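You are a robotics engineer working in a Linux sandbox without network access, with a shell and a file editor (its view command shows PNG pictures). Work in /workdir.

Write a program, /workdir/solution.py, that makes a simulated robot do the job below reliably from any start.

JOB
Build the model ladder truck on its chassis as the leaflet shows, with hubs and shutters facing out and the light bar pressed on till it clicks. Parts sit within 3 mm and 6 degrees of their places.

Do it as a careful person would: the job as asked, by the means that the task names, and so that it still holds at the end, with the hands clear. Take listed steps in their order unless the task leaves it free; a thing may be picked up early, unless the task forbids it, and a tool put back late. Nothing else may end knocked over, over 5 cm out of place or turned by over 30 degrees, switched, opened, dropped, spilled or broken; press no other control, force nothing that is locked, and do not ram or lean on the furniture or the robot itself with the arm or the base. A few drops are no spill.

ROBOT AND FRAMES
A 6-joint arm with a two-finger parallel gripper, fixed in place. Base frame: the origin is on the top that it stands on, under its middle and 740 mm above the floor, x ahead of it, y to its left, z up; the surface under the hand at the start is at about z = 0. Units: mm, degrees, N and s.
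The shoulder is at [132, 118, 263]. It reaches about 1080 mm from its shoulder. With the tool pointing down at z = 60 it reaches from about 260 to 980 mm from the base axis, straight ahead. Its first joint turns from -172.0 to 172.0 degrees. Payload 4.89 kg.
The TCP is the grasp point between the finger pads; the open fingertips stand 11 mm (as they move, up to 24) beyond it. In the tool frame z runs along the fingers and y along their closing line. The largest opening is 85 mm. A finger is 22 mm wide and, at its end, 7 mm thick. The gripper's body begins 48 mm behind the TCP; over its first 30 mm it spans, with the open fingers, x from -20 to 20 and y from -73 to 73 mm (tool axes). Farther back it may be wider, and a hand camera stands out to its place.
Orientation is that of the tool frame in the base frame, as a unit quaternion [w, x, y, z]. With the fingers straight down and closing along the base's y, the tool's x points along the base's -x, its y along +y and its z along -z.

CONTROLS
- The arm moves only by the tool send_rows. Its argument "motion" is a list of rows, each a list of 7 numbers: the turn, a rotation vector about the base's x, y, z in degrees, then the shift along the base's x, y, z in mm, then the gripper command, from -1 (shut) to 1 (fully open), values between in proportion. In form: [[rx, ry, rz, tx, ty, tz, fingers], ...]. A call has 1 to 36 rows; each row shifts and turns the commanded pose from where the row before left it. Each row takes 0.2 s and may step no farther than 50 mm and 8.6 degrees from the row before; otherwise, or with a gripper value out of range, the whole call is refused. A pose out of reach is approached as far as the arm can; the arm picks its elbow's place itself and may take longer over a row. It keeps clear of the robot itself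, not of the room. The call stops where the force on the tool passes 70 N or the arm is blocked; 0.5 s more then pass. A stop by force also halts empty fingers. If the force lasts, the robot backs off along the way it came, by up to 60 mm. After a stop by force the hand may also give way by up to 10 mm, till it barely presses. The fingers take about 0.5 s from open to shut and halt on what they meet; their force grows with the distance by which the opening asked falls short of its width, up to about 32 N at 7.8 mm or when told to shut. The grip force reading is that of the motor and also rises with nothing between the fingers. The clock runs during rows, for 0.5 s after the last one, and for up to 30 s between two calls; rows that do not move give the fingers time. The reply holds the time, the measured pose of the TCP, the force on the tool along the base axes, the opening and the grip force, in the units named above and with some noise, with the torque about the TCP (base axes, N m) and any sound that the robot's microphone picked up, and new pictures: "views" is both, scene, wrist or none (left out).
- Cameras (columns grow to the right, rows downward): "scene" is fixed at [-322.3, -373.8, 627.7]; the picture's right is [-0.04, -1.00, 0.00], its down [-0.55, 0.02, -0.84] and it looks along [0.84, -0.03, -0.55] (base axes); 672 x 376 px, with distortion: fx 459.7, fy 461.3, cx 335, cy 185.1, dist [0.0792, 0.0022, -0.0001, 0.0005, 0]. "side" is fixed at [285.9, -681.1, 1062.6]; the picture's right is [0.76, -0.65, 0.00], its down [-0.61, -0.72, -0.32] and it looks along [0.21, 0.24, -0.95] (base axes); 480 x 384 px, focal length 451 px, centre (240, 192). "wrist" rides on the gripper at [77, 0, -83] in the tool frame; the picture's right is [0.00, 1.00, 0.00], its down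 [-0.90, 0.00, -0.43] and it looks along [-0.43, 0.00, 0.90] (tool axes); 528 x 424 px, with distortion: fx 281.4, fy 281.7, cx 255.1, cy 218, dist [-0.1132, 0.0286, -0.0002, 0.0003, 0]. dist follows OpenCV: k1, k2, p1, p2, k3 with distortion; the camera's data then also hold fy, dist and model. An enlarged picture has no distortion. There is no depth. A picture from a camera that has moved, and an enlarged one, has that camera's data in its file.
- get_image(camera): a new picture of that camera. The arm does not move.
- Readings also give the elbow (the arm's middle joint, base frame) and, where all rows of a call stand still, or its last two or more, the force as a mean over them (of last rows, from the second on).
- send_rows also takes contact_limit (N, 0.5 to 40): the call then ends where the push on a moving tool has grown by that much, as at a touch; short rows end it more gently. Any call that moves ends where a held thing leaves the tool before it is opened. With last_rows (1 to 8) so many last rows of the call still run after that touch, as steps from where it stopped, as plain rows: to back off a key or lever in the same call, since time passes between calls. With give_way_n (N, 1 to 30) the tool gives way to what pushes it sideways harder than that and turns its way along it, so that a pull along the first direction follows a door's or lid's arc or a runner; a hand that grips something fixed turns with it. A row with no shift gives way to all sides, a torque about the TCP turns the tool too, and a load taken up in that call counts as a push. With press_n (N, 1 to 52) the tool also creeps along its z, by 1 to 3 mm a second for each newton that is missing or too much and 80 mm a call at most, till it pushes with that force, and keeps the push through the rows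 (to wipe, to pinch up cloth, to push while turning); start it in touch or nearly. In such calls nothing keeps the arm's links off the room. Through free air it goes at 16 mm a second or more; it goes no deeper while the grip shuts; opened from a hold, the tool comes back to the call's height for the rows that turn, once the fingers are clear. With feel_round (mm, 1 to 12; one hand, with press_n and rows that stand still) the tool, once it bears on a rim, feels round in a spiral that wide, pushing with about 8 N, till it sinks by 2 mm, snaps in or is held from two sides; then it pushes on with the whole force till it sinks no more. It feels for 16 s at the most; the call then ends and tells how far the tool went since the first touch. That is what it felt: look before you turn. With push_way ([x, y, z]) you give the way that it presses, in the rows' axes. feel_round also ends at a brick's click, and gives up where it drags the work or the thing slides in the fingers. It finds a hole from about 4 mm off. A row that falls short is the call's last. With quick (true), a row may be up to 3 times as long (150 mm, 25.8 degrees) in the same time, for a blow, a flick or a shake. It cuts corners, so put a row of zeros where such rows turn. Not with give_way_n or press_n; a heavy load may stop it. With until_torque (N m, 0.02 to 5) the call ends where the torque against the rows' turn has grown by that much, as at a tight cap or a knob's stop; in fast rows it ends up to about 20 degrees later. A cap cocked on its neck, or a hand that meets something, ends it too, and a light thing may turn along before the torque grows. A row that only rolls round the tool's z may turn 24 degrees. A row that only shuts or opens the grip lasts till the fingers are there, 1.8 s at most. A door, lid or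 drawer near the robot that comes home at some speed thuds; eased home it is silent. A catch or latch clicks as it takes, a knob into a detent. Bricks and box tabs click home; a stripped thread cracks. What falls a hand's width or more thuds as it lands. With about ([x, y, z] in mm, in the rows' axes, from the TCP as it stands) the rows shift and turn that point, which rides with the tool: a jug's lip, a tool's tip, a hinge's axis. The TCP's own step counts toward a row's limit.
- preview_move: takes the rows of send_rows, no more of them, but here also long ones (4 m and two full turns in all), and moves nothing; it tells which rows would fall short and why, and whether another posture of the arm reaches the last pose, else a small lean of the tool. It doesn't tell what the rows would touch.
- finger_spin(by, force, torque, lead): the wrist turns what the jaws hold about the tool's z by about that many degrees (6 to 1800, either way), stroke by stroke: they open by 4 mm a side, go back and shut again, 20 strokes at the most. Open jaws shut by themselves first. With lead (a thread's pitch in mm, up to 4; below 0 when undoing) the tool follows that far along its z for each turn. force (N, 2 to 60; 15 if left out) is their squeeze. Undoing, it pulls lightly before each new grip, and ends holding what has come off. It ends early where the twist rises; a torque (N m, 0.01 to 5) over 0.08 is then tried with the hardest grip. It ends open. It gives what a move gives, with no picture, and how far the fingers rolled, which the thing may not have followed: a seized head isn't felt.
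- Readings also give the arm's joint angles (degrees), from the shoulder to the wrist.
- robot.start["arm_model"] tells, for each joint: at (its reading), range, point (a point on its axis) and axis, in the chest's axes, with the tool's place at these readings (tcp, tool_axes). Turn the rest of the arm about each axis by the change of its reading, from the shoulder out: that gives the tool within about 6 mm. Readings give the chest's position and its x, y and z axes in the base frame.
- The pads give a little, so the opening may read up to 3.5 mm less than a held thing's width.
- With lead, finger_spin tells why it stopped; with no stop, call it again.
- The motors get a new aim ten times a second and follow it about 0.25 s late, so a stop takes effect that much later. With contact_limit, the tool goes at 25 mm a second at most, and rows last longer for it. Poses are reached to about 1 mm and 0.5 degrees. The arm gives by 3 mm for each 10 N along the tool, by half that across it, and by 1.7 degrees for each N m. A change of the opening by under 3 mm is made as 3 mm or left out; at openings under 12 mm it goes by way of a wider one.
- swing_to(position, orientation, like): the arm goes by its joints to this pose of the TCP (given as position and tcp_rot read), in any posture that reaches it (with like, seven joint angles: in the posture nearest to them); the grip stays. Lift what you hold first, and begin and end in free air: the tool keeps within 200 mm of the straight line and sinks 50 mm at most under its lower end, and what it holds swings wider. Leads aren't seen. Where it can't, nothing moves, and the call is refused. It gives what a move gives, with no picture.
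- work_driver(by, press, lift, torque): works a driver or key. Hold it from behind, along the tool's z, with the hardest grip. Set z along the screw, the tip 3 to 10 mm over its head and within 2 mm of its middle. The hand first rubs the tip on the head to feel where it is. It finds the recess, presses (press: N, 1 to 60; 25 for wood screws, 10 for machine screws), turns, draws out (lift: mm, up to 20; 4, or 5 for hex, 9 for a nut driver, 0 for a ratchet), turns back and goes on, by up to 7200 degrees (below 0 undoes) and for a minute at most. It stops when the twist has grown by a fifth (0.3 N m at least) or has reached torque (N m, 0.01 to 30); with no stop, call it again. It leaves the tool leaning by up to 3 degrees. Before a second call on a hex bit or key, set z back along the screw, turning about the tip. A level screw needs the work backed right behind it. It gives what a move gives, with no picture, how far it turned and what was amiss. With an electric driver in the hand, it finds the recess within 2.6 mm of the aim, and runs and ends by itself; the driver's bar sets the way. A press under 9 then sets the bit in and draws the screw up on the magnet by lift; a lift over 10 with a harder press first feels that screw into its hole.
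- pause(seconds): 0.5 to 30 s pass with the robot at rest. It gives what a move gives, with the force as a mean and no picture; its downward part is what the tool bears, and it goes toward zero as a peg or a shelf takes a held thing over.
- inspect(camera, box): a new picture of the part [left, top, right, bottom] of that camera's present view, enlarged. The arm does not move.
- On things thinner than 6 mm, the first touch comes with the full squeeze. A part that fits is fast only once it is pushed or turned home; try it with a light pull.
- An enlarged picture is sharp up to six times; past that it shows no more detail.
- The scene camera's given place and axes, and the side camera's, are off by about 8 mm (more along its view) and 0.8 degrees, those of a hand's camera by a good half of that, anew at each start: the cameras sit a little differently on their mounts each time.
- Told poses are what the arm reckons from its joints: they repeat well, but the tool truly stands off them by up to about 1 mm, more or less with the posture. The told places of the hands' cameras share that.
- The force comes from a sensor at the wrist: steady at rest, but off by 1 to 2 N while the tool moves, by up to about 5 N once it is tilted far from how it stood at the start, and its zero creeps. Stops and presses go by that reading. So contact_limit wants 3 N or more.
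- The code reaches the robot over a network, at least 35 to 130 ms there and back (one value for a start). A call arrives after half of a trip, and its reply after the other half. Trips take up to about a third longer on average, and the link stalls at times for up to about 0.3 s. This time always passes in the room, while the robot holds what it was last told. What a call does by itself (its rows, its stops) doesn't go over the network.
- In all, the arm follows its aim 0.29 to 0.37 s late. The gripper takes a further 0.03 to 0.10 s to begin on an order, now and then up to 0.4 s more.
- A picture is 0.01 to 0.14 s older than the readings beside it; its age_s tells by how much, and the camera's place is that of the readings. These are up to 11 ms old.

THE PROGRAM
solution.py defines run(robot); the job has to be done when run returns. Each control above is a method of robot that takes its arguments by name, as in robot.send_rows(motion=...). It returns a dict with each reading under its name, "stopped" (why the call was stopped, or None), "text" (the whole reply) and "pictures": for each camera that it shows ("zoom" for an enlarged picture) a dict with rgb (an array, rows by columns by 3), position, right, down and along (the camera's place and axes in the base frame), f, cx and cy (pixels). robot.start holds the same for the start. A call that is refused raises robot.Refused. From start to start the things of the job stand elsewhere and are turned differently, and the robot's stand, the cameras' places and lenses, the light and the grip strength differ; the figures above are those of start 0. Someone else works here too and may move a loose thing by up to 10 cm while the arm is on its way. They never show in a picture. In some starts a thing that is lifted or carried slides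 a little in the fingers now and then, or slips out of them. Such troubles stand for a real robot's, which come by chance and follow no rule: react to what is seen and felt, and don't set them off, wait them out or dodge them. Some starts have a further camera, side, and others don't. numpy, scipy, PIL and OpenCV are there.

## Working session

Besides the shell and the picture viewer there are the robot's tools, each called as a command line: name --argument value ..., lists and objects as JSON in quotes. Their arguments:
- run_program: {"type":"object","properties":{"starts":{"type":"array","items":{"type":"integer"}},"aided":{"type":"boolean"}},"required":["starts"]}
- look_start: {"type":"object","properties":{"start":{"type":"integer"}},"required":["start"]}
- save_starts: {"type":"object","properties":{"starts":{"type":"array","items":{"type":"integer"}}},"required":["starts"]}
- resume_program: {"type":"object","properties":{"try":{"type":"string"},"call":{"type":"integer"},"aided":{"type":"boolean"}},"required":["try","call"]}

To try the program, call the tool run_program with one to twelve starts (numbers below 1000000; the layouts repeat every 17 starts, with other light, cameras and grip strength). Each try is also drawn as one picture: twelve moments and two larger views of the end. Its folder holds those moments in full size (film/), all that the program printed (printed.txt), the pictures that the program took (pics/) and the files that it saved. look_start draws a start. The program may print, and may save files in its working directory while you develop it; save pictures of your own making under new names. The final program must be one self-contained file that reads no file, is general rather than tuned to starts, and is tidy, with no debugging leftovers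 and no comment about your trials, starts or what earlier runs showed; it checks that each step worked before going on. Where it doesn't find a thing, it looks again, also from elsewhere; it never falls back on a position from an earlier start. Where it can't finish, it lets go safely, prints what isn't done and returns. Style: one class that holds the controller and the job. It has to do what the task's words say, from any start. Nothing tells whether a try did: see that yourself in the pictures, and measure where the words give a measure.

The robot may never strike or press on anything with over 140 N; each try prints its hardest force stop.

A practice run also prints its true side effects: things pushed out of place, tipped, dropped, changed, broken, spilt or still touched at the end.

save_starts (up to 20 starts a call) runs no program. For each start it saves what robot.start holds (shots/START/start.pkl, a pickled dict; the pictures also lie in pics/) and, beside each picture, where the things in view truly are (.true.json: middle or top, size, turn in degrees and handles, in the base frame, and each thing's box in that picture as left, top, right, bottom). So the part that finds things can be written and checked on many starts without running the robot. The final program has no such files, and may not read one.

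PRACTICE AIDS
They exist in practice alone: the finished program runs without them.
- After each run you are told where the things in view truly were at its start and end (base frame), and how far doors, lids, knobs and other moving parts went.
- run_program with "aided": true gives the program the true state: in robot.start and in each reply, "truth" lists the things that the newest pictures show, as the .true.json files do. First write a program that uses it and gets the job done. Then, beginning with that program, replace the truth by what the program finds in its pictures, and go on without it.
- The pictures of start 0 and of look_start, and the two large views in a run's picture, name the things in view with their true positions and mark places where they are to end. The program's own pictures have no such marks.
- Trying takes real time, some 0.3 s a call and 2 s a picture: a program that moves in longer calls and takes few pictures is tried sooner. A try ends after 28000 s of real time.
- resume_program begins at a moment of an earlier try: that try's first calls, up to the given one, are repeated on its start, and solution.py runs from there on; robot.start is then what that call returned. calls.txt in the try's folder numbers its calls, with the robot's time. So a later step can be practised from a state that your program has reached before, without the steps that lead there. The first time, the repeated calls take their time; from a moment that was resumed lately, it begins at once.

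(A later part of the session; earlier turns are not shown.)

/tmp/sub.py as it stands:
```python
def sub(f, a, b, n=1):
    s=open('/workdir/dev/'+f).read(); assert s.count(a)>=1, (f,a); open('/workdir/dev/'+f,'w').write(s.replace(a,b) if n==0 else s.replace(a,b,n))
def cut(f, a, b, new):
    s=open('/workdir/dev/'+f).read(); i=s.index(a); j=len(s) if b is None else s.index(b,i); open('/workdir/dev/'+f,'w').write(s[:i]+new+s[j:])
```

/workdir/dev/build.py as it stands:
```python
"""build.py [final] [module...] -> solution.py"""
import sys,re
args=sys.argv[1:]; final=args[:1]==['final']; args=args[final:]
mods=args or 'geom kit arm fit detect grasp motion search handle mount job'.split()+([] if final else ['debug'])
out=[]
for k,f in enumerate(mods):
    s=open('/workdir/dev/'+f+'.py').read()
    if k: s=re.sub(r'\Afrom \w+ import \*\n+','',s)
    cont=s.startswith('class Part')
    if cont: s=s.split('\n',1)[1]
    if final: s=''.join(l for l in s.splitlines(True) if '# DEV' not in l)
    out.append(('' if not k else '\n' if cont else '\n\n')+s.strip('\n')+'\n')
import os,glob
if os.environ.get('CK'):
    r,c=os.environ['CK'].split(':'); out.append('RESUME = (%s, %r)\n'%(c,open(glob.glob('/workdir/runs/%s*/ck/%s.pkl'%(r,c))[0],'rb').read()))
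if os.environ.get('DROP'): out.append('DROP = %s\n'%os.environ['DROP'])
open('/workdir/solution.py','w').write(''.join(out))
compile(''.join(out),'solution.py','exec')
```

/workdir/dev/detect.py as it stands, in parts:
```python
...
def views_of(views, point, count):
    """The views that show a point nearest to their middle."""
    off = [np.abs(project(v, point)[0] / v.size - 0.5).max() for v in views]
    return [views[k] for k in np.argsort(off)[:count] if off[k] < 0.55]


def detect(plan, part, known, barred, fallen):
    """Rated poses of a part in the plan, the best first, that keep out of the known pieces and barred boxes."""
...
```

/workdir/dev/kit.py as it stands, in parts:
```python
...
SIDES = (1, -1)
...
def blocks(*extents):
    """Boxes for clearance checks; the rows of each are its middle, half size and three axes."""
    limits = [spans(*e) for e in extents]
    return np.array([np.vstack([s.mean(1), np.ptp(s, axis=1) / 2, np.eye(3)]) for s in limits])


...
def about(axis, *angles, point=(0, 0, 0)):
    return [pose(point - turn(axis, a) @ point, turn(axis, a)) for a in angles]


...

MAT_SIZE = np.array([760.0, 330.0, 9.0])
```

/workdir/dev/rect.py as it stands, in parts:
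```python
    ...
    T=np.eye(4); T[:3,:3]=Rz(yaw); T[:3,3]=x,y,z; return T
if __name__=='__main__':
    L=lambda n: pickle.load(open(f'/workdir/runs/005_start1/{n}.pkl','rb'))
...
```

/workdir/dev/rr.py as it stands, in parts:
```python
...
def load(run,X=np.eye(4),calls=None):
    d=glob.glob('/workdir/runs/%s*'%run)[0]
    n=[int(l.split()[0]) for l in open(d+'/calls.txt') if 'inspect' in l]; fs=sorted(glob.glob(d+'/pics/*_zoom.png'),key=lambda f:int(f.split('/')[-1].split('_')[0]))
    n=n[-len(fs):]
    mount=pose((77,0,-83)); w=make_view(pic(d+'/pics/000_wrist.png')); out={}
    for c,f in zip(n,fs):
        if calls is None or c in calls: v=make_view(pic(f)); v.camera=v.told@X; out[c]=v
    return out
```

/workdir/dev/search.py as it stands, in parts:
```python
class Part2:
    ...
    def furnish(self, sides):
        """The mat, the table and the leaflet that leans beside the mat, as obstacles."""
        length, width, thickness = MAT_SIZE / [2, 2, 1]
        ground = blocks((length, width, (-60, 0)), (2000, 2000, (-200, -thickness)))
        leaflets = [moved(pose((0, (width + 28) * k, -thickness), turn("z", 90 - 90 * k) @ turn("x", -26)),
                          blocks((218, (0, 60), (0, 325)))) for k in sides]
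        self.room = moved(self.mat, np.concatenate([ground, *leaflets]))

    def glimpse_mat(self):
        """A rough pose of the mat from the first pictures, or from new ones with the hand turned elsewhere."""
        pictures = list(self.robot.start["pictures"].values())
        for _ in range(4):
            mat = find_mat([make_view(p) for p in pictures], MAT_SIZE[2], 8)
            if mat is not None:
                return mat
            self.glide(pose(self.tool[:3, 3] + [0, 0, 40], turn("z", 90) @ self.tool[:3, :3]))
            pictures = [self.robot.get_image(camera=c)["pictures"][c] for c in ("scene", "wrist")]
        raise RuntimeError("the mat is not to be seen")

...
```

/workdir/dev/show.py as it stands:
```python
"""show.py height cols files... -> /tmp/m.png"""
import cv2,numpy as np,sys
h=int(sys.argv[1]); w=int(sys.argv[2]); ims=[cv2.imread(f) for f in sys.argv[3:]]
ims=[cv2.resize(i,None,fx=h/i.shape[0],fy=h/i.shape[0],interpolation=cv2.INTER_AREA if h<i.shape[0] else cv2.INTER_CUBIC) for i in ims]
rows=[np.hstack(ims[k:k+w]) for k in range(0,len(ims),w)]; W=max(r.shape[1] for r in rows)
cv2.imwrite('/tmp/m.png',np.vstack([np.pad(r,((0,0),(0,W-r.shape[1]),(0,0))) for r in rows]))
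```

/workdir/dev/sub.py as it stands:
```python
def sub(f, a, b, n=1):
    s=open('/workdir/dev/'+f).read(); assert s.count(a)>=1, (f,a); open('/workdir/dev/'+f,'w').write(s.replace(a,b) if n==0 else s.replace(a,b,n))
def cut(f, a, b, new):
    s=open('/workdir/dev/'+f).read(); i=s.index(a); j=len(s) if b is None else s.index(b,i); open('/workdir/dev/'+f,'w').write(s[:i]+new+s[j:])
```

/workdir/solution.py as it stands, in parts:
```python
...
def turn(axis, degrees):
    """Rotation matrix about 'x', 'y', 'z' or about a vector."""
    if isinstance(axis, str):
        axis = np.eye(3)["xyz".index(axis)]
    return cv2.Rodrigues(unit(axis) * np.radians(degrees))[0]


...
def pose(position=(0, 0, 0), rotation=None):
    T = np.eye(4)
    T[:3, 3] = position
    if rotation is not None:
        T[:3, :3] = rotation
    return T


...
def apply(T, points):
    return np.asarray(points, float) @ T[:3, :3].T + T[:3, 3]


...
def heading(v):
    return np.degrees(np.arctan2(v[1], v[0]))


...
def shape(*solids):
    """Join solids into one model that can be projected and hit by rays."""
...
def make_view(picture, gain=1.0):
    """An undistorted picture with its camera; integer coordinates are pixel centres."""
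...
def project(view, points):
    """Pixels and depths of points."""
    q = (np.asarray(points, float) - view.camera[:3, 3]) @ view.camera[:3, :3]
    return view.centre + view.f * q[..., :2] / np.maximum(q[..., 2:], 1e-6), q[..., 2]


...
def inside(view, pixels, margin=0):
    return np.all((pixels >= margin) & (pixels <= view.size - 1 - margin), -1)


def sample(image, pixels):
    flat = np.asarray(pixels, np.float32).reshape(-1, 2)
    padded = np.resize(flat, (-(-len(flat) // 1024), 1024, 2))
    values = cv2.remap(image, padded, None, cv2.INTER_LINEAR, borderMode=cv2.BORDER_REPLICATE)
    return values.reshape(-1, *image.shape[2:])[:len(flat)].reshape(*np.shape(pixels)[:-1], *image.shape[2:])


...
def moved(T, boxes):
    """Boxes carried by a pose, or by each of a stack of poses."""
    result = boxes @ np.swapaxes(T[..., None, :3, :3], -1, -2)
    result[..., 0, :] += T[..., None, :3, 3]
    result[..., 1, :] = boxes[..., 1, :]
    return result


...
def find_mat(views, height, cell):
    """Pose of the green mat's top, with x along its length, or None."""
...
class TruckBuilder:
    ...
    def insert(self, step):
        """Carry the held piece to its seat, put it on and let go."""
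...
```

```bash
cd /workdir && cat dev/grasp.py
```

```text
from detect import *


# ---------------------------------------------------------------- choosing grips

PAD_WIDTH, PAD_LENGTH = 22.0, 37.0
STEEPEST_LEAN, REGRIP_COST = 52.0, 3.0
FINGER_PLAY = (7.0, 4.5, 2.5)


def grips_on(hold, middle):
    """Tool poses that pinch a pair of faces, each with a cost for small contact and a long lever."""
    closing, u, v = np.roll(np.eye(3), -hold.axis, 0)
    centre = hold.patch.mean(1)
    half = np.abs([u, v]) @ np.ptp(hold.patch, axis=1) / 2
    a, b = np.meshgrid(*[np.linspace(-h, h, int(4 * h) + 1)[1::2] for h in half])
    points = a.reshape(-1, 1) * u + b.reshape(-1, 1) * v
    reach = tip_reach(np.ptp(hold.patch[hold.axis]))
    offsets = [k * s for s in (0, 3, 6, 9, 13, 20, 30, 40, 50, 60) for k in SIDES][1:]
    for angle, offset in itertools.product(np.radians(np.arange(0, 360, 10)), offsets):
        along = np.cos(angle) * u + np.sin(angle) * v
        aside = np.cross(closing, along)
        strip = points[np.abs(points @ aside - offset) < PAD_WIDTH / 2]
        if not len(strip):
            continue
        deep = strip @ along
        for depth in (3.5, 4.8, 6.2, 8, 10.5, 13, 16, 20, 25):
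            tip = deep.min() - 0.5 + depth
            touched = strip[(deep < tip) & (deep > tip - PAD_LENGTH)]
            if len(touched) < min(60, 0.7 * len(points)) or tip > deep.max() + 5:
                continue
            lever = np.linalg.norm((centre + touched.mean(0) - middle) * [1, 1, 0.4])
            cost = 130 / max(len(touched), 20) + lever / 14 + abs(touched.mean(0) @ aside - offset) / 10
            for k in SIDES:
                yield pose(centre + offset * aside + (tip - reach) * along, np.c_[k * aside, k * closing, along]), cost


def grips_of(part):
    """All the ways to hold a kind of part in which the hand meets it only with its pads."""
    if not hasattr(part, "grips"):
        columns = []
        for hold in part.holds:
            poses, cost = (np.array(c) for c in zip(*grips_on(hold, part.model.middle)))
            width = np.ptp(hold.patch[hold.axis])
            free = clearance(moved(poses, hand_bulk(width + 0.8, width + 0.8)), part.bulk, 1.0) > 0.3
            columns.append((poses[free], cost[free], np.full(free.sum(), width)))
        poses, cost, width = (np.concatenate(c) for c in zip(*columns))
        part.grips = Record(pose=poses, cost=cost, width=width)
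    return part.grips


def hand_costs(tools, widths, site, plays, least):
    """Cost of standing the hand at each pose (inf where it does not fit) and the opening to use there."""
    lean = np.degrees(np.arccos(np.clip(-tools[:, 2, 2], -1, 1)))
    cost, opening = np.full(len(tools), np.inf), widths.copy()
    usable = np.flatnonzero(lean < STEEPEST_LEAN)
    usable = usable[reachable(tools[usable]) & reachable(raised(tools[usable], 55.0))]
    usable = usable[clearance(arm_bulk(tools[usable]), site.things, 10.0) > 8.0]
    for width in np.unique(widths[usable]):
        index = usable[widths[usable] == width]
        index = index[clearance(moved(tools[index], hand_bulk(width, width + 2 * plays[0])), site.ground, 1.0) > 0.7]
        for rank, play in enumerate(plays):
            wide = min(width + 2 * play, FULL_OPENING)
            gap = clearance(moved(tools[index], hand_bulk(width, wide)), site.things, 8.0)
            crowding = np.where(gap > least, 2 / (np.maximum(gap, 0) + 0.6) + 0.5 * rank, np.inf)
            better = crowding < cost[index]
            cost[index[better]], opening[index[better]] = crowding[better], wide
            index = index[gap < 8.0]
    for tried in site.shunned:
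        same = (np.abs(tools[:, :3, 1] @ tried[:3, 1]) > 0.95) & (tools[:, :3, 2] @ tried[:3, 2] > 0.99)
        cost += 1.5 * (same & (np.linalg.norm(tools[:, :3, 3] - tried[:3, 3], axis=1) < 8))
    return cost + (lean / 22) ** 2 + cramped(tools, site.refused), opening


def stand_costs(grips, wanted, places, *surroundings):
    """hand_costs for the wanted grips with the part at each of several places; shape (places, grips)."""
    cost, opening = np.full((2, len(places), len(grips.pose)), np.inf)
    for index in np.array_split(np.flatnonzero(wanted), 1 + len(places) * wanted.sum() // 12000):
        tools = (np.array(places)[:, None] @ grips.pose[index]).reshape(-1, 4, 4)
        found = hand_costs(tools, np.tile(grips.width[index], len(places)), *surroundings)
        cost[:, index], opening[:, index] = (f.reshape(len(places), -1) for f in found)
    return cost, opening


def spare_places(part, face, site, near):
    """For each of twelve yaws, a roomy place on the mat where the part could lie on the given face."""
    mat = site.mat
    x, y = np.mgrid[-340:341:20, -120:121:20].reshape(2, -1)
    spots = np.array([mat @ pose((a, b, 0)) for a, b in zip(x, y)])
    spots = spots[np.abs(np.linalg.norm(spots[:, :3, 3] - BASE_AXIS, axis=1) - 580) < 260]
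    detour = np.linalg.norm(spots[:, :3, 3] - near, axis=1)
    places = []
    for yaw in range(0, 360, 30):
        options = spots @ pose(rotation=turn("z", yaw)) @ resting(part.model, face)
        extent = np.ptp(part.model.corners @ (inverse(mat) @ options[0])[:2, :3].T, axis=0) / 2
        on_mat = np.all(np.abs(apply(inverse(mat), spots[:, :3, 3])[:, :2]) + extent < MAT_SIZE[:2] / 2 - 12, 1)
        gap = clearance(moved(options, part.bulk), site.things, 32.0)
        score = np.where(on_mat & (gap > 6), gap - detour / 40, -np.inf)
        if np.isfinite(score.max()):
            places.append(options[score.argmax()])
    return places


def releases(part, place):
    """Poses from which a part that is let go settles into a place, each with a cost."""
    corners, middle = apply(place, part.model.corners), apply(place, part.model.middle)
    floor = corners[:, 2].min()
    options = [(place, 0.0), (raised(place, 4.0), 4.0)]
    for axis in (k * a for a in place[:3, :3].T if abs(a[2]) < 0.1 for k in SIDES):
        foot = np.max((corners[corners[:, 2] < floor + 2] - middle) @ np.cross(axis, [0, 0, 1]))
        tipping = np.degrees(np.arctan2(foot, middle[2] - floor))
        for angle in (a for a in (15, 30, 45, 60) if a < tipping - 9):
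            tilted = about(axis, angle, point=middle)[0] @ place
            tilted = raised(tilted, floor - apply(tilted, part.model.corners)[:, 2].min())
            fall = apply(tilted, part.model.middle)[2] - middle[2]
            options += [(raised(tilted, drop), 3 + angle / 20 + fall / 3 + drop) for drop in (0.0, 3.0, 6.0)]
    return options


def release_costs(part, grips, spent, places, values, site, slack):
    """For each grip, what was spent on it plus the cost of letting go at a valued place, and the pose for that."""
    options = [(T, cost + value) for place, value in zip(places, values) for T, cost in releases(part, place)]
    least, best = np.full(len(spent), np.inf), np.zeros((len(spent), 4, 4))
    for T, price in sorted(options, key=lambda option: option[1]):
        wanted = spent + price < np.minimum(least, least.min() + slack)
        if wanted.any():
            cost = spent + price + stand_costs(grips, wanted, [T], site, FINGER_PLAY[:1], 2.0)[0][0]
            best[cost < least], least = T, np.minimum(cost, least)
    return least, best


def place_values(part, grips, direct, places, site):
    """The cost of getting a part from each spare place to its seat, by further regrips if need be."""
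    size, ups = part.model.high - part.model.low, np.array(places)[:, 2, :3]
    slender = np.array([size[k] / np.delete(size, k).min() for k in np.abs(ups).argmax(1)]) / 4
    at_spare = stand_costs(grips, np.ones(len(direct), bool), places, site, FINGER_PLAY[:1], 2.0)[0]
    regrip, onward = 0.5 * grips.cost + REGRIP_COST, direct
    for hop in range(3):
        values = slender + np.min(at_spare + onward, axis=1)
        onward = np.minimum(onward, regrip + np.min(at_spare + values[:, None], axis=0))
        if hop == 0 and ups[:, 2].min() < 0.9:
            k = values.argmin()
            onward = np.minimum(onward, release_costs(part, grips, regrip, [places[k]], [values[k]], site, np.inf)[0])
    return values


def plan_move(part, T, seat, site):
    """How to take a part lying at T, and where to: to its seat or, for a new grip, to a spare place."""
    grips = grips_of(part)
    everything = np.ones(len(grips.pose), bool)
    seats = [raised(seat @ A, part.let_go) for A in part.alike]
    for least in (0.4, -0.6):
        direct = grips.cost + stand_costs(grips, everything, seats, site, [3.5], least)[0].min(0)
        if np.isfinite(direct.min()):
            break
    lying = np.array([T @ A for A in part.alike])
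    at_start, opening = stand_costs(grips, everything, lying, site, FINGER_PLAY, 1.2)
    taking, turns = at_start.min(0), at_start.argmin(0)
    k = np.argmin(taking + direct)
    cost, spare = taking[k] + direct[k], None
    for faces, good_enough in ((FACES[:1], direct.min() + REGRIP_COST + 4), (part.faces, 25.0)):
        if cost > good_enough and np.isfinite(taking.min()):
            places = [P for face in faces for P in spare_places(part, face, site, T[:3, 3])]
            values = place_values(part, grips, direct, places, site) if places else []
            total, poses = release_costs(part, grips, taking + 0.5 * grips.cost + REGRIP_COST, places, values, site, -2)
            if total.min() < cost:
                k, cost, spare = total.argmin(), total.min(), poses[total.argmin()]
    if not np.isfinite(cost):
        return None
    return Record(tool=lying[turns[k]] @ grips.pose[k], grip=grips.pose[k], width=grips.width[k],
                  span=grips.width[k], opening=opening[turns[k], k], spare=spare, square=True, cost=cost)


def squared_in_jaws(part, T, points, tool, tip):
    """The pose that the jaws turn a part to and its width there, or None unless they meet two holding faces."""
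    local = apply(inverse(tool), points)
    pinched = local[(np.abs(local[:, 0]) < PAD_WIDTH / 2 - 1) & (local[:, 2] < tip - 3)]
    if not len(pinched):
        return None
    ends, held, options = pinched[pinched[:, 1].argsort()[[0, -1]]], inverse(tool) @ T, []
    for hold, A in itertools.product(part.holds, part.alike):
        axis = (held @ A)[:3, hold.axis]
        axis, width = axis * np.sign(axis[1]), np.ptp(hold.patch[hold.axis])
        if axis[1] > 0.6 and (ends[1] - ends[0]) @ axis > width - 1.5:
            options.append((axis, width))
    if not options:
        return None
    axis, width = max(options, key=lambda option: option[0][1])
    R = cv2.Rodrigues(turn_between(axis, np.array([0.0, 1.0, 0.0])))[0]
    turned = (pinched - pinched.mean(0)) @ R[1]
    middle = pinched.mean(0) * [1, 0, 1] - [0, (turned.min() + turned.max()) / 2, 0]
    return Record(pose=tool @ pose(middle - R @ pinched.mean(0), R) @ held, width=width)


def rough_grips(model, T, points):
    """Tool poses from all sides that straddle a part near its middle, each with the width it spans and a cost."""
    size = model.high - model.low
    shifts = (0, 15, -15) if size.max() > 100 else (0,)
    leans, tilts = (0, 15, -15, 30, -30, 40, -40, 50, -50), (0, 10, -10, 20, -20, 30, -30)
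    for yaw, lean, tilt, shift in itertools.product(range(0, 360, 10), leans, tilts, shifts):
        R = turn("z", yaw) @ turn("x", tilt) @ turn("y", lean) @ DOWN
        spot = apply(T, model.middle) + shift * T[:3, size.argmax()]
        if reachable(pose(spot - 30 * R[:, 2], R)):
            local = (points - spot) @ R
            strip = local[np.abs(local[:, 0]) < PAD_WIDTH / 2]
            surface = strip[np.abs(strip[:, 0]) < 3.5, 2].min(initial=0.0)
            for depth in (2.5, 5, 8, 12, 17, 23) if len(strip) > 20 else ():
                tip = max(surface, strip[:, 2].min()) + depth
                across = strip[strip[:, 2] < tip, 1]
                width = np.ceil(np.ptp(across) / 2) * 2
                if width < FULL_OPENING - 5 and tip < strip[:, 2].max() + 4:
                    place = spot + R @ [0, (across.min() + across.max()) / 2, tip - tip_reach(width)]
                    yield pose(place, R), width, 18 / depth + abs(shift) / 15 + abs(tilt) / 8 + width / 10


def plan_snatch(part, T, site):
    """A rough grip on a part that offers no square one; the part may turn as the jaws shut."""
    points = apply(T, filling(part.model))
    options = list(rough_grips(part.model, T, points))
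    if not options:
        return None
    tools, widths, price = (np.array(column) for column in zip(*options))
    cost, opening = hand_costs(tools, widths, site, FINGER_PLAY, 0.6)
    cost += price
    for k in np.argsort(cost)[:np.isfinite(cost).sum()]:
        turned = squared_in_jaws(part, T, points, tools[k], tip_reach(widths[k]))
        hand = moved(tools[k], hand_bulk(opening[k], opening[k]))
        if turned is not None and clearance(hand, moved(T, part.bulk), 1.0) > 0.5:
            return Record(tool=tools[k], grip=inverse(turned.pose) @ tools[k], width=turned.width, span=widths[k],
                          opening=opening[k], spare=None, square=False, cost=cost[k])
    return None


def plan_shove(part, T, site):
    """Where the shut fingers begin and end a level push that takes a part to where it can be gripped, or None."""
    grips, middle, options = grips_of(part), apply(T, part.model.middle), []
    points, bulk = apply(T, filling(part.model)) - middle, moved(raised(T, 2.0), part.bulk)
    tight = min(0.0, clearance(bulk, site.things)) - 1.5
    for yaw, length in itertools.product(heading(T[:3, np.abs(T[2, :3]).argmin()]) + np.arange(0, 360, 15), (30, 60)):
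        way = turn("z", yaw)[:, 0]
        local = points @ turn("z", yaw)
        strip = local[np.abs(local[:, 1]) < PAD_WIDTH / 2]
        rear = strip[strip[:, 0] < strip[:, 0].min() + 4]
        swept = moved(np.array([pose(way * s) for s in np.linspace(0, length, 7)]), bulk)
        off_mat = np.abs(apply(inverse(site.mat), middle + np.outer((0, length), way))[:, :2]) - MAT_SIZE[:2] / 2
        if clearance(swept, site.things).min() < tight or off_mat[1].max() > max(off_mat[0].max(), -25):
            continue
        for depth, roll in itertools.product((3.5, 6.0, 9.0), (0, 90, 180, 270)):
            behind = strip[:, 0].min() - (7.5 if roll % 180 else PAD_WIDTH / 2) - 4
            place = middle + way * behind + [0, 0, rear[:, 2].max() - depth + tip_reach(0)]
            start = pose(place, turn("z", yaw + roll) @ DOWN)
            tools = np.array([shifted(start, way * s) for s in np.linspace(0, length + 4, 5)])
            cost = hand_costs(tools, np.zeros(len(tools)), site, [0.0], 1.0)[0].mean() + 12 / depth + length / 30
            options.append(Record(start=tools[0], end=tools[-1], pose=shifted(T, way * length), cost=cost))
    options = sorted((o for o in options if np.isfinite(o.cost)), key=lambda o: o.cost)[:60]
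    for option in options:
        taking = stand_costs(grips, np.ones(len(grips.pose), bool), [option.pose], site, FINGER_PLAY, 1.2)[0]
        option.cost += min(30.0, np.min(taking + grips.cost))
    return min(options, key=lambda o: o.cost, default=None)


def plan_hook(part, T, site):
    """Like plan_shove, for a part that lies too far out: the fingers lean over it and draw it in by its far side."""
    middle, options = apply(T, part.model.middle), []
    points, bulk = apply(T, filling(part.model)) - middle, moved(raised(T, 2.0), part.bulk)
    outward, tight = heading(middle - BASE_AXIS), min(0.0, clearance(bulk, site.things)) - 1.5
    turns = np.array([pose(rotation=turn("z", outward + yaw) @ turn("y", -lean) @ DOWN @ turn("z", roll))
                      for yaw in (0, 15) for lean in (25, 38, 45, 51) for roll in range(0, 360, 15)])
    corners = np.c_[-np.sign(turns[:, 2, :2]) * [PAD_WIDTH / 2, 7], np.full(len(turns), tip_reach(0))]
    turns[:, :3, 3] = -np.einsum("nij,nj->ni", turns[:, :3, :3], corners)
    for swerve, length in itertools.product(range(-60, 61, 15), (60, 35)):
        frame = turn("z", outward + 180 + swerve)
        way, local = frame[:, 0], points @ frame
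        swept = moved(np.array([pose(way * s) for s in np.linspace(0, length - 10, 6)]), bulk)
        if clearance(swept, site.things).min() < tight:
            continue
        for aside in np.linspace(local[:, 1].min() + 6, local[:, 1].max() - 6, 9):
            strip = local[np.abs(local[:, 1] - aside) < 4]
            rear, top = strip[:, 0].min(), strip[strip[:, 0] < strip[:, 0].min() + 4, 2].max()
            spots = middle + np.array([(rear - gap, aside, top - 4.5) for gap in (4, 8, 12, 18)]) @ frame.T
            starts = np.concatenate([pose(spot) @ turns for spot in spots])
            starts = starts[reachable(starts)]
            starts = starts[clearance(moved(starts, hand_bulk(0, 0)), moved(T, part.bulk), 2.0) > 1.0]
            ends = pose(way * length) @ starts
            cost = sum(hand_costs(tools, np.zeros(len(tools)), site, [0.0], 1.0)[0] for tools in (starts, ends))
            if np.isfinite(cost).any():
                k, price = cost.argmin(), abs(swerve) / 10 + abs(aside) / 8 - length / 20
                options.append(Record(start=starts[k], end=ends[k], pose=shifted(T, way * length / 2),
                                      cost=cost[k] / 2 + price))
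    return min(options, key=lambda o: o.cost, default=None)
```

```bash
cd /workdir/runs/037_start3401; awk '{printf "%s:%s ", $1, substr($4,1,1)} END{print ""}' calls.txt | cut -d' ' -f560-905 | fold -w 200; ls pics | grep png | sort -n | awk -F_ '$1>=640' | tr '\n' ' '
```

```text
560:s 561:s 562:p 563:s 564:i 565:p 566:s 567:i 568:p 569:s 570:i 571:p 572:s 573:i 574:p 575:s 576:i 577:p 578:s 579:i 580:p 581:s 582:i 583:p 584:s 585:i 586:p 587:s 588:i 589:p 590:s 591:i 592:p 59
3:s 594:i 595:p 596:s 597:i 598:p 599:s 600:i 601:p 602:s 603:i 604:p 605:s 606:i 607:p 608:s 609:i 610:p 611:s 612:i 613:p 614:s 615:i 616:p 617:s 618:i 619:p 620:s 621:i 622:p 623:s 624:i 625:s 626:
p 627:s 628:s 629:s 630:s 631:s 632:s 633:s 634:p 635:s 636:i 637:p 638:s 639:i 640:p 641:s 642:i 643:s 644:p 645:s 646:s 647:s 648:s 649:s 650:s 651:s 652:s 653:p 654:s 655:i 656:p 657:s 658:i 659:p 
660:s 661:i 662:p 663:s 664:i 665:p 666:s 667:i 668:p 669:s 670:i 671:p 672:s 673:i 674:p 675:s 676:i 677:p 678:s 679:i 680:p 681:s 682:i 683:p 684:s 685:i 686:p 687:s 688:i 689:p 690:s 691:i 692:p 69
3:s 694:i 695:p 696:s 697:i 698:p 699:s 700:i 701:s 702:p 703:s 704:s 705:s 706:s 707:s 708:s 709:s 710:p 711:s 712:i 713:p 714:s 715:i 716:p 717:s 718:i 719:p 720:s 721:i 722:s 723:p 724:s 725:s 726:
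s 727:s 728:s 729:s 730:s 731:p 732:s 733:i 734:p 735:s 736:i 737:p 738:s 739:i 740:s 741:p 742:s 743:s 744:s 745:s 746:s 747:s 748:s 749:p 750:s 751:i 752:p 753:s 754:i 755:p 756:s 757:i 758:p 759:s 
760:s 761:i 762:s 763:p 764:s 765:s 766:s 767:s 768:s 769:s 770:s 771:p 772:s 773:i 774:p 775:s 776:i 777:p 778:s 779:i 780:p 781:s 782:s 783:i 784:s 785:p 786:s 787:s 788:s 789:s 790:s 791:s 792:s 79
3:p 794:s 795:i 796:p 797:s 798:i 799:p 800:s 801:i 802:s 803:p 804:s 805:s 806:s 807:s 808:s 809:s 810:s 811:p 812:s 813:i 814:p 815:s 816:i 817:p 818:s 819:i 820:p 821:s 822:i 823:s 824:p 825:s 826:
s 827:s 828:s 829:s 830:s 831:s 832:p 833:s 834:i 835:p 836:s 837:i 838:p 839:s 840:i 841:s 842:p 843:s 844:s 845:s 846:s 847:s 848:s 849:s 850:p 851:s 852:i 853:p 854:s 855:i 856:p 857:s 858:i 859:s 
860:p 861:s 862:s 863:s 864:s 865:s 866:s 867:s 868:p 869:s 870:i 871:p 872:s 873:i 874:p 875:s 876:i 877:s 878:p 879:s 880:s 881:s 882:s 883:s 884:s 885:s 886:p 887:s 888:i 889:p 890:s 891:i 892:p 89
3:s 894:i 895:s 896:p 897:s 898:s 899:s 900:s 901:s 902:s 903:s 904:s 905:s
643_zoom.png 646_zoom.png 649_zoom.png 652_zoom.png 655_zoom.png 658_zoom.png 661_zoom.png 664_zoom.png 667_zoom.png 671_zoom.png 674_zoom.png 686_zoom.png 689_zoom.png 693_zoom.png 706_zoom.png 709_zoom.png 712_zoom.png 716_zoom.png 719_zoom.png 722_zoom.png 725_zoom.png 728_zoom.png 731_zoom.png 734_zoom.png 737_zoom.png 740_zoom.png 743_zoom.png 747_zoom.png 750_zoom.png 753_zoom.png 765_zoom.png 768_zoom.png 771_zoom.png 775_zoom.png 787_zoom.png 790_zoom.png 793_zoom.png 806_zoom.png 809_zoom.png 812_zoom.png 816_zoom.png 828_zoom.png 832_zoom.png 835_zoom.png 839_zoom.png 851_zoom.png 854_zoom.png 857_zoom.png 870_zoom.png 873_zoom.png 876_zoom.png 879_zoom.png 891_zoom.png 894_zoom.png 897_zoom.png 910_zoom.png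 913_zoom.png 916_zoom.png 928_zoom.png 931_zoom.png 934_zoom.png 946_zoom.png 950_zoom.png 953_zoom.png 
```

```bash
cd /workdir/runs/037_start3401/pics; python ../../../dev/show.py 300 4 667_zoom.png 671_zoom.png 674_zoom.png 686_zoom.png 689_zoom.png 706_zoom.png 743_zoom.png 747_zoom.png 765_zoom.png 768_zoom.png 787_zoom.png 828_zoom.png 870_zoom.png 928_zoom.png 946_zoom.png 950_zoom.png
```

```text
(no output)
```

View /tmp/m.png

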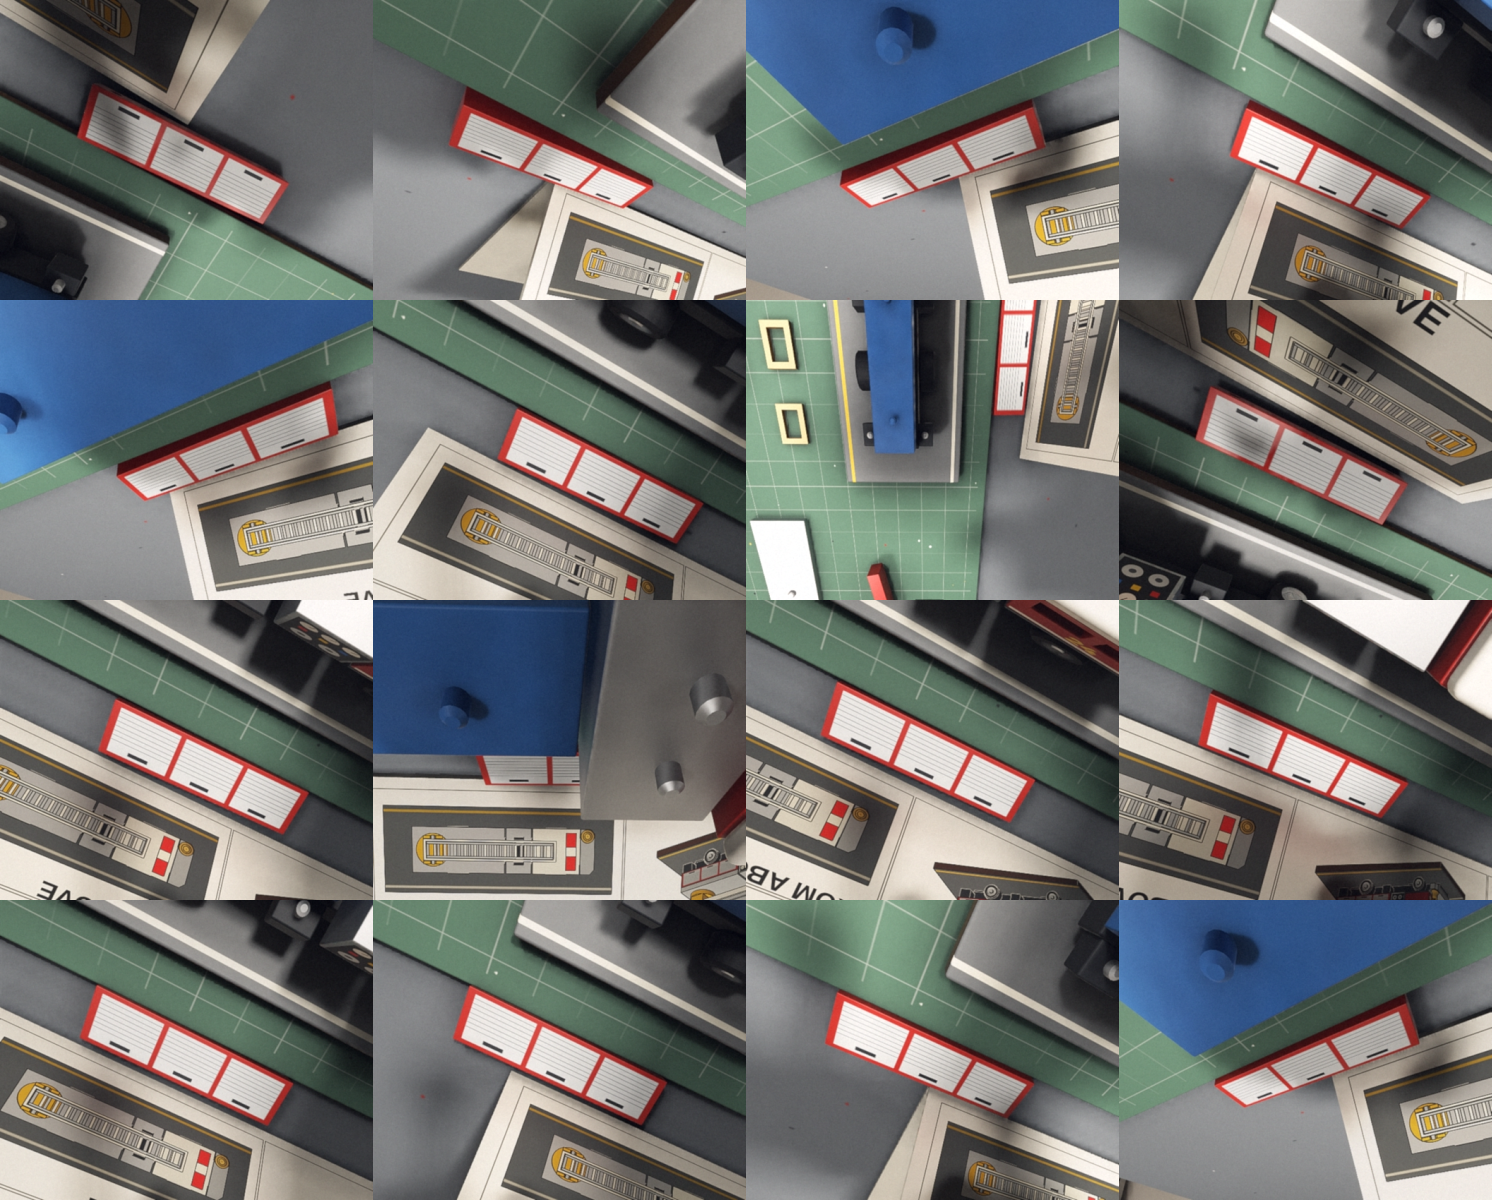

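```bash
cd /workdir && cat > dev/t_leaf.py <<'E'
import sys,glob,json,os; sys.path.insert(0,'/workdir')
from solution import *
def load(d,n0=0,n1=21):
    fs=sorted(glob.glob(d+'/pics/*_zoom.png'),key=lambda f:int(f.split('/')[-1].split('_')[0]))[n0:n1]; out=[]
    for f in fs:
        j=json.load(open(f[:-3]+'json')); j['rgb']=cv2.imread(f)[:,:,::-1].copy(); out.append(make_view(j))
    return out
if __name__=='__main__':
    rows=[]
    for d in sorted(glob.glob('runs/037*')):
        vs=load(d); mat=find_mat(vs,9,3)
        best=None
        for flip in (0,180):
            M=mat@pose(rotation=turn('z',flip))
            g=np.mgrid[-450:450:1.5,60:330:1.5].T; P=apply(M,np.dstack([g,np.full(g.shape[:2],-9)]))
            im=np.zeros((*g.shape[:2],3),np.uint8); w=np.full(g.shape[:2],1e9)
            for v in vs:
                px,dep=project(v,P); ok=inside(v,px,2); o=np.abs(px/v.size-.5).max(-1); use=ok&(o<w)
                im[use]=sample(v.rgb,px)[use]; w[use]=o[use]
            if best is None or im.astype(float).min(-1).mean()>best.astype(float).min(-1).mean(): best=im
        im=best[::-1,:,::-1].copy()
        for x in (-218,0,218): cv2.line(im,(int((x+450)/1.5),0),(int((x+450)/1.5),400),(0,0,255),1)
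        cv2.line(im,(0,int((330-193)/1.5)),(900,int((330-193)/1.5)),(0,0,255),1)
        cv2.putText(im,d[-4:],(5,15),0,.5,(0,255,255)); rows.append(im)
    cv2.imwrite('/tmp/m.png',np.vstack([np.hstack(rows[k:k+2]) for k in (0,2,4)]))
E
python dev/t_leaf.py
```

```text
(no output)
```

View /tmp/m.png

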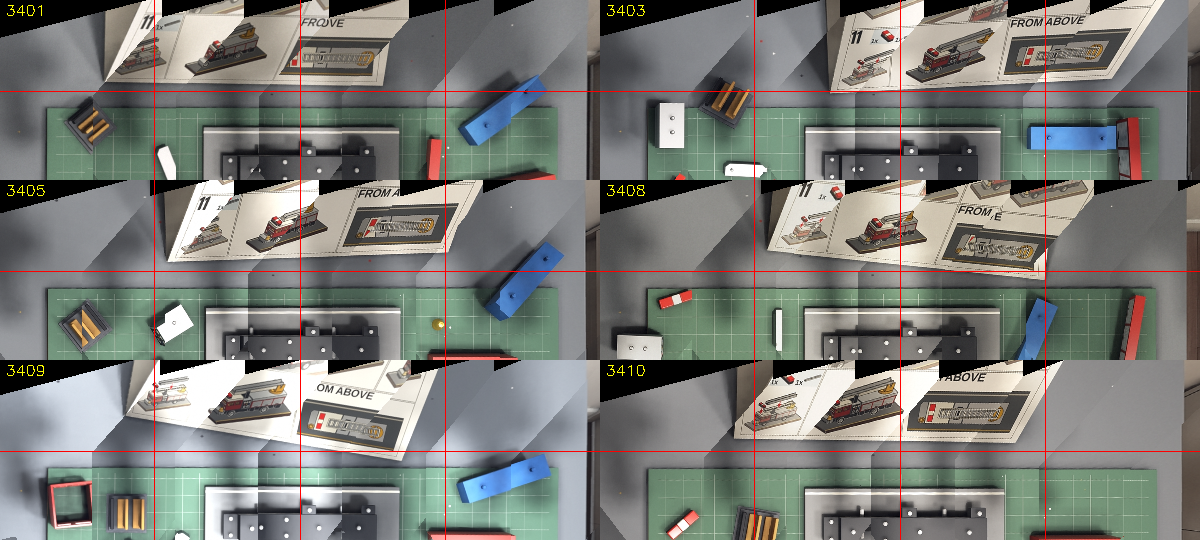

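```bash
cd /workdir && grep -n "room\|furnish\|leaflet" dev/*.py | grep -v "^dev/t_\|^dev/x_" && sed -n '/^def moved/,$p' dev/arm.py
```

```text
dev/arm.py:104:    """The room that the fingers take between two openings."""
dev/debug.py:32:    st = dict(target=b.target, tool=b.tool, grip=b.grip, told_mount=b.told_mount, mount_error=b.mount_error, mat=b.mat, refused=b.refused, room=b.room,
dev/debug.py:38:    pickle.dump(dict(views=vs, mat=b.mat, room=b.room, more=more, pieces=[(p.name, p.pose, bool(p.step), p.fallen) for p in b.pieces]), open('%s_%d.pkl' % (tag, DEBUG.calls), 'wb'))
dev/grasp.py:86:    """For each of twelve yaws, a roomy place on the mat where the part could lie on the given face."""
dev/handle.py:82:        """Push a piece that the fingers cannot get round to where it has more room, or draw it within reach."""
dev/job.py:73:        """Do one step of the leaflet, trying again after mishaps."""
dev/kit.py:210:# The leaflet's steps in their order: the part, its place and turn on the chassis, and the part that bears it.
dev/motion.py:41:        self.room = np.zeros((0, 5, 3))
dev/motion.py:108:        things = np.concatenate([self.room[2:], *[moved(p.pose, p.kind.bulk) for p in self.known(*leave_out)]])
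dev/motion.py:109:        return Record(mat=self.mat, ground=self.room[:2], things=things, refused=self.refused, shunned=self.shunned)
dev/search.py:13:    def furnish(self, sides):
dev/search.py:14:        """The mat, the table and the leaflet that leans beside the mat, as obstacles."""
dev/search.py:17:        leaflets = [moved(pose((0, (width + 28) * k, -thickness), turn("z", 90 - 90 * k) @ turn("x", -26)),
dev/search.py:19:        self.room = moved(self.mat, np.concatenate([ground, *leaflets]))
dev/search.py:34:        plan = make_plan(views, self.mat, (-300, -200), (300, 220), self.room[:1])
dev/search.py:35:        return detect(plan, part, [], self.room[:0], False)
dev/search.py:42:            self.furnish(SIDES)
dev/search.py:55:        self.furnish([1])
dev/search.py:91:        supports = np.concatenate([self.room[:1], moved(self.chassis.pose, self.chassis.kind.bulk[:1])])
dev/search.py:94:        leaflet = moved(self.mat, blocks((215, (200, 400), (-20, 100))))
dev/search.py:99:                found = detect(plan, KIT["cradled wheel"] if cradled else piece.kind, known, leaflet, fallen)
def moved(T, boxes):
    """Boxes carried by a pose, or by each of a stack of poses."""
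    result = boxes @ np.swapaxes(T[..., None, :3, :3], -1, -2)
    result[..., 0, :] += T[..., None, :3, 3]
    result[..., 1, :] = boxes[..., 1, :]
    return result


def with_arm(T, boxes):
    """Boxes carried by the tool, together with the arm behind it."""
    return np.concatenate([moved(T, boxes), arm_bulk(T)], -3)


def box_gaps(a, b):
    """Separation of paired boxes, negative where they overlap."""
    R = a[:, 2:] @ np.swapaxes(b[:, 2:], 1, 2)
    t = np.einsum("nij,nj->ni", a[:, 2:], b[:, 0] - a[:, 0])
    edges = np.cross(np.eye(3)[:, None], np.swapaxes(R, 1, 2)[:, None]).reshape(-1, 9, 3)
    axes = np.concatenate([np.broadcast_to(np.eye(3), R.shape), np.swapaxes(R, 1, 2), edges], 1)
    length = np.linalg.norm(axes, axis=2)
    gap = (np.abs(axes @ t[..., None]) - np.abs(axes) @ a[:, 1, :, None] - np.abs(axes @ R) @ b[:, 1, :, None])[..., 0]
    return np.where(length > 0.05, gap / np.maximum(length, 0.05), -np.inf).max(1)


def clearance(boxes, obstacles, enough=20.0):
    """The least gap, up to 'enough', between each set of boxes in a stack and the obstacles."""
    flat = boxes.reshape(-1, 5, 3)
    least = np.full(len(flat), float(enough))
    radius = np.linalg.norm(flat[:, 1], axis=1)
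    for obstacle in obstacles:
        outside = np.maximum(np.abs((flat[:, 0] - obstacle[0]) @ obstacle[2:].T) - obstacle[1], 0)
        near = np.flatnonzero(np.linalg.norm(outside, axis=1) - radius < least)
        if len(near):
            least[near] = np.minimum(least[near], box_gaps(flat[near], np.broadcast_to(obstacle, (len(near), 5, 3))))
    return least.reshape(boxes.shape[:-2]).min(-1)


def raised(T, height):
    result = np.array(T)
    result[..., 2, 3] += height
    return result
```

```bash
cd /workdir && python - <<'E'
import sys; sys.path.insert(0,'dev')
from sub import *
sub('kit.py','''MAT_SIZE = np.array([760.0, 330.0, 9.0])
''','''MAT_SIZE = np.array([760.0, 330.0, 9.0])

# The leaflet leans back from its foot, which stands on the table beside a long edge of the mat.
LEAFLET_WIDTH, LEAFLET_LEAN = 420.0, pose(rotation=turn("x", -26))
MAT_SIDE = pose((0, MAT_SIZE[1] / 2, -MAT_SIZE[2]))
''')
open('dev/detect.py','a').write('''

def find_leaflet(views, mat):
    """Pose of the leaflet's foot in the mat's frame, going by its bright margin against the table, or None."""
    half, foot = LEAFLET_WIDTH / 2, MAT_SIDE
    rim = [[(x, 0, k) for k in (4, -4)] for x in np.linspace(10 - half, half - 10, 21)]
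    rim += [[(side * (half - k), 0, up) for k in (5, -5)] for side in SIDES for up in range(8, 90, 10)]
    rim = apply(LEAFLET_LEAN, rim)
    for ranges in [((0,), range(5, 110, 3), range(-16, 17)), (range(-170, 171, 3), (0,), (0,)),
                   (range(-6, 7, 2), range(-4, 5), np.arange(-1.5, 1.6, 0.25))]:
        feet = [foot @ pose((x, y, 0), turn("z", yaw)) for x, y, yaw in itertools.product(*ranges)]
        points = np.array([apply(mat @ T, rim) for T in feet])
        contrast, count = np.zeros((2, *points.shape[:2]))
        for view in views:
            pixels = project(view, points)[0]
            seen = inside(view, pixels, 2).all(-1)
            light = np.log(sample(view.rgb, pixels[seen]).min(-1) + 10.0) if seen.any() else np.zeros((0, 2))
            contrast[seen] += np.clip(light[:, 0] - light[:, 1], -0.3, 0.3) / 0.3
            count += seen
        score = np.mean(contrast / (count + 0.3), 1)
        foot = feet[score.argmax()]
    log("leaflet", score.max(), foot[:3, 3], heading(foot[:3, 0]))  # DEV
    return foot if score.max() > 0.4 else None
''')
cut('search.py','    def furnish(self, sides):','    def glimpse_mat','''    def furnish(self, foot=None):
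        """The mat, the table and the leaflet, as obstacles; until its foot is found, all the places where it may be."""
        ground = blocks((*MAT_SIZE[:2] / 2, (-60, 0)), (2000, 2000, (-200, -MAT_SIZE[2])))
        feet = [foot] if foot is not None else [T @ MAT_SIDE @ pose((x, 15, 0)) for T in about("z", 0, 180)
                                                for x in (-110, 110)]
        sheet = blocks((LEAFLET_WIDTH / 2 + 3, (-1.5, 200), (0, 325)))
        self.room = moved(self.mat, np.concatenate([ground, *[moved(T @ LEAFLET_LEAN, sheet) for T in feet]]))

''')
sub('search.py','self.furnish(SIDES)','self.furnish()')
sub('search.py','self.furnish([1])','self.furnish(find_leaflet(views, self.mat))')
sub('search.py','''        leaflet = moved(self.mat, blocks((215, (200, 400), (-20, 100))))
''','')
sub('search.py','known, leaflet, fallen)','known, self.room[2:], fallen)')
E
python dev/build.py && cat > dev/t_leaf2.py <<'E'
import sys,os,time; sys.path.insert(0,'/workdir/dev')
from t_leaf import *
import solution; solution.log=print
os.chdir('/tmp'); rows=[]
for d in sorted(glob.glob('/workdir/runs/037*')):
    vs=load(d); mat=find_mat(vs,9,3); t=time.time()
    for flip in (0,180):
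        M=mat@pose(rotation=turn('z',flip)); f=find_leaflet(vs,M)
        if f is not None:
            ims=[]
            for x in (-200,200):
                v=views_of(vs,apply(M@f,(x,0,0)),1)[0]; ims.append(v.rgb[:,:,::-1].copy())
                P=project(v,apply(M@f@LEAFLET_LEAN,[(-210,0,150),(-210,0,0),(210,0,0),(210,0,150)]))[0]
                cv2.polylines(ims[-1],[np.round(P).astype(np.int32)],False,(0,0,255),1)
            rows.append(np.hstack([cv2.resize(i,(396,318)) for i in ims]))
    print(d[-4:],time.time()-t)
cv2.imwrite('/tmp/m.png',np.vstack([np.hstack(rows[k:k+2]) for k in (0,2,4)]))
E
python dev/t_leaf2.py
```

```text
leaflet 0.4969476063721622 [ 58. 170.  -9.] 0.0
leaflet 0.34505959453145035 [-139.  169.   -9.] 0.0
3401 0.8308906555175781
leaflet 0.5748657778227378 [-23. 170.  -9.] 0.0
leaflet 0.34729735898883074 [ 42.96 167.25  -9.  ] 3.391492905405566e-17
3403 0.820225715637207
leaflet 0.8696089374551408 [  7.03 211.24  -9.  ] 1.7499999999999998
leaflet 0.35968281112950357 [-117.98  167.94   -9.  ] -3.391492905405566e-17
3405 0.8332004547119141
leaflet 0.5721660628230013 [  4. 170.  -9.] 0.0
leaflet 0.34921819803882237 [ 50.99 169.11  -9.  ] 3.391492905405566e-17
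3408 0.8698315620422363
leaflet 0.8315423319703336 [-56.31 211.91  -9.  ] -9.0
leaflet 0.29957625786228603 [-114.9   164.99   -9.  ] 0.4999999999999997
3409 0.8449976444244385
leaflet 0.8341362429975857 [-35.99 209.63  -9.  ] -0.7499999999999999
leaflet 0.28623322624849407 [-64.99 171.87  -9.  ] 1.0
3410 0.8251473903656006/workdir/dev/t_leaf2.py:14: RuntimeWarning: invalid value encountered in cast
  cv2.polylines(ims[-1],[np.round(P).astype(np.int32)],False,(0,0,255),1)
```

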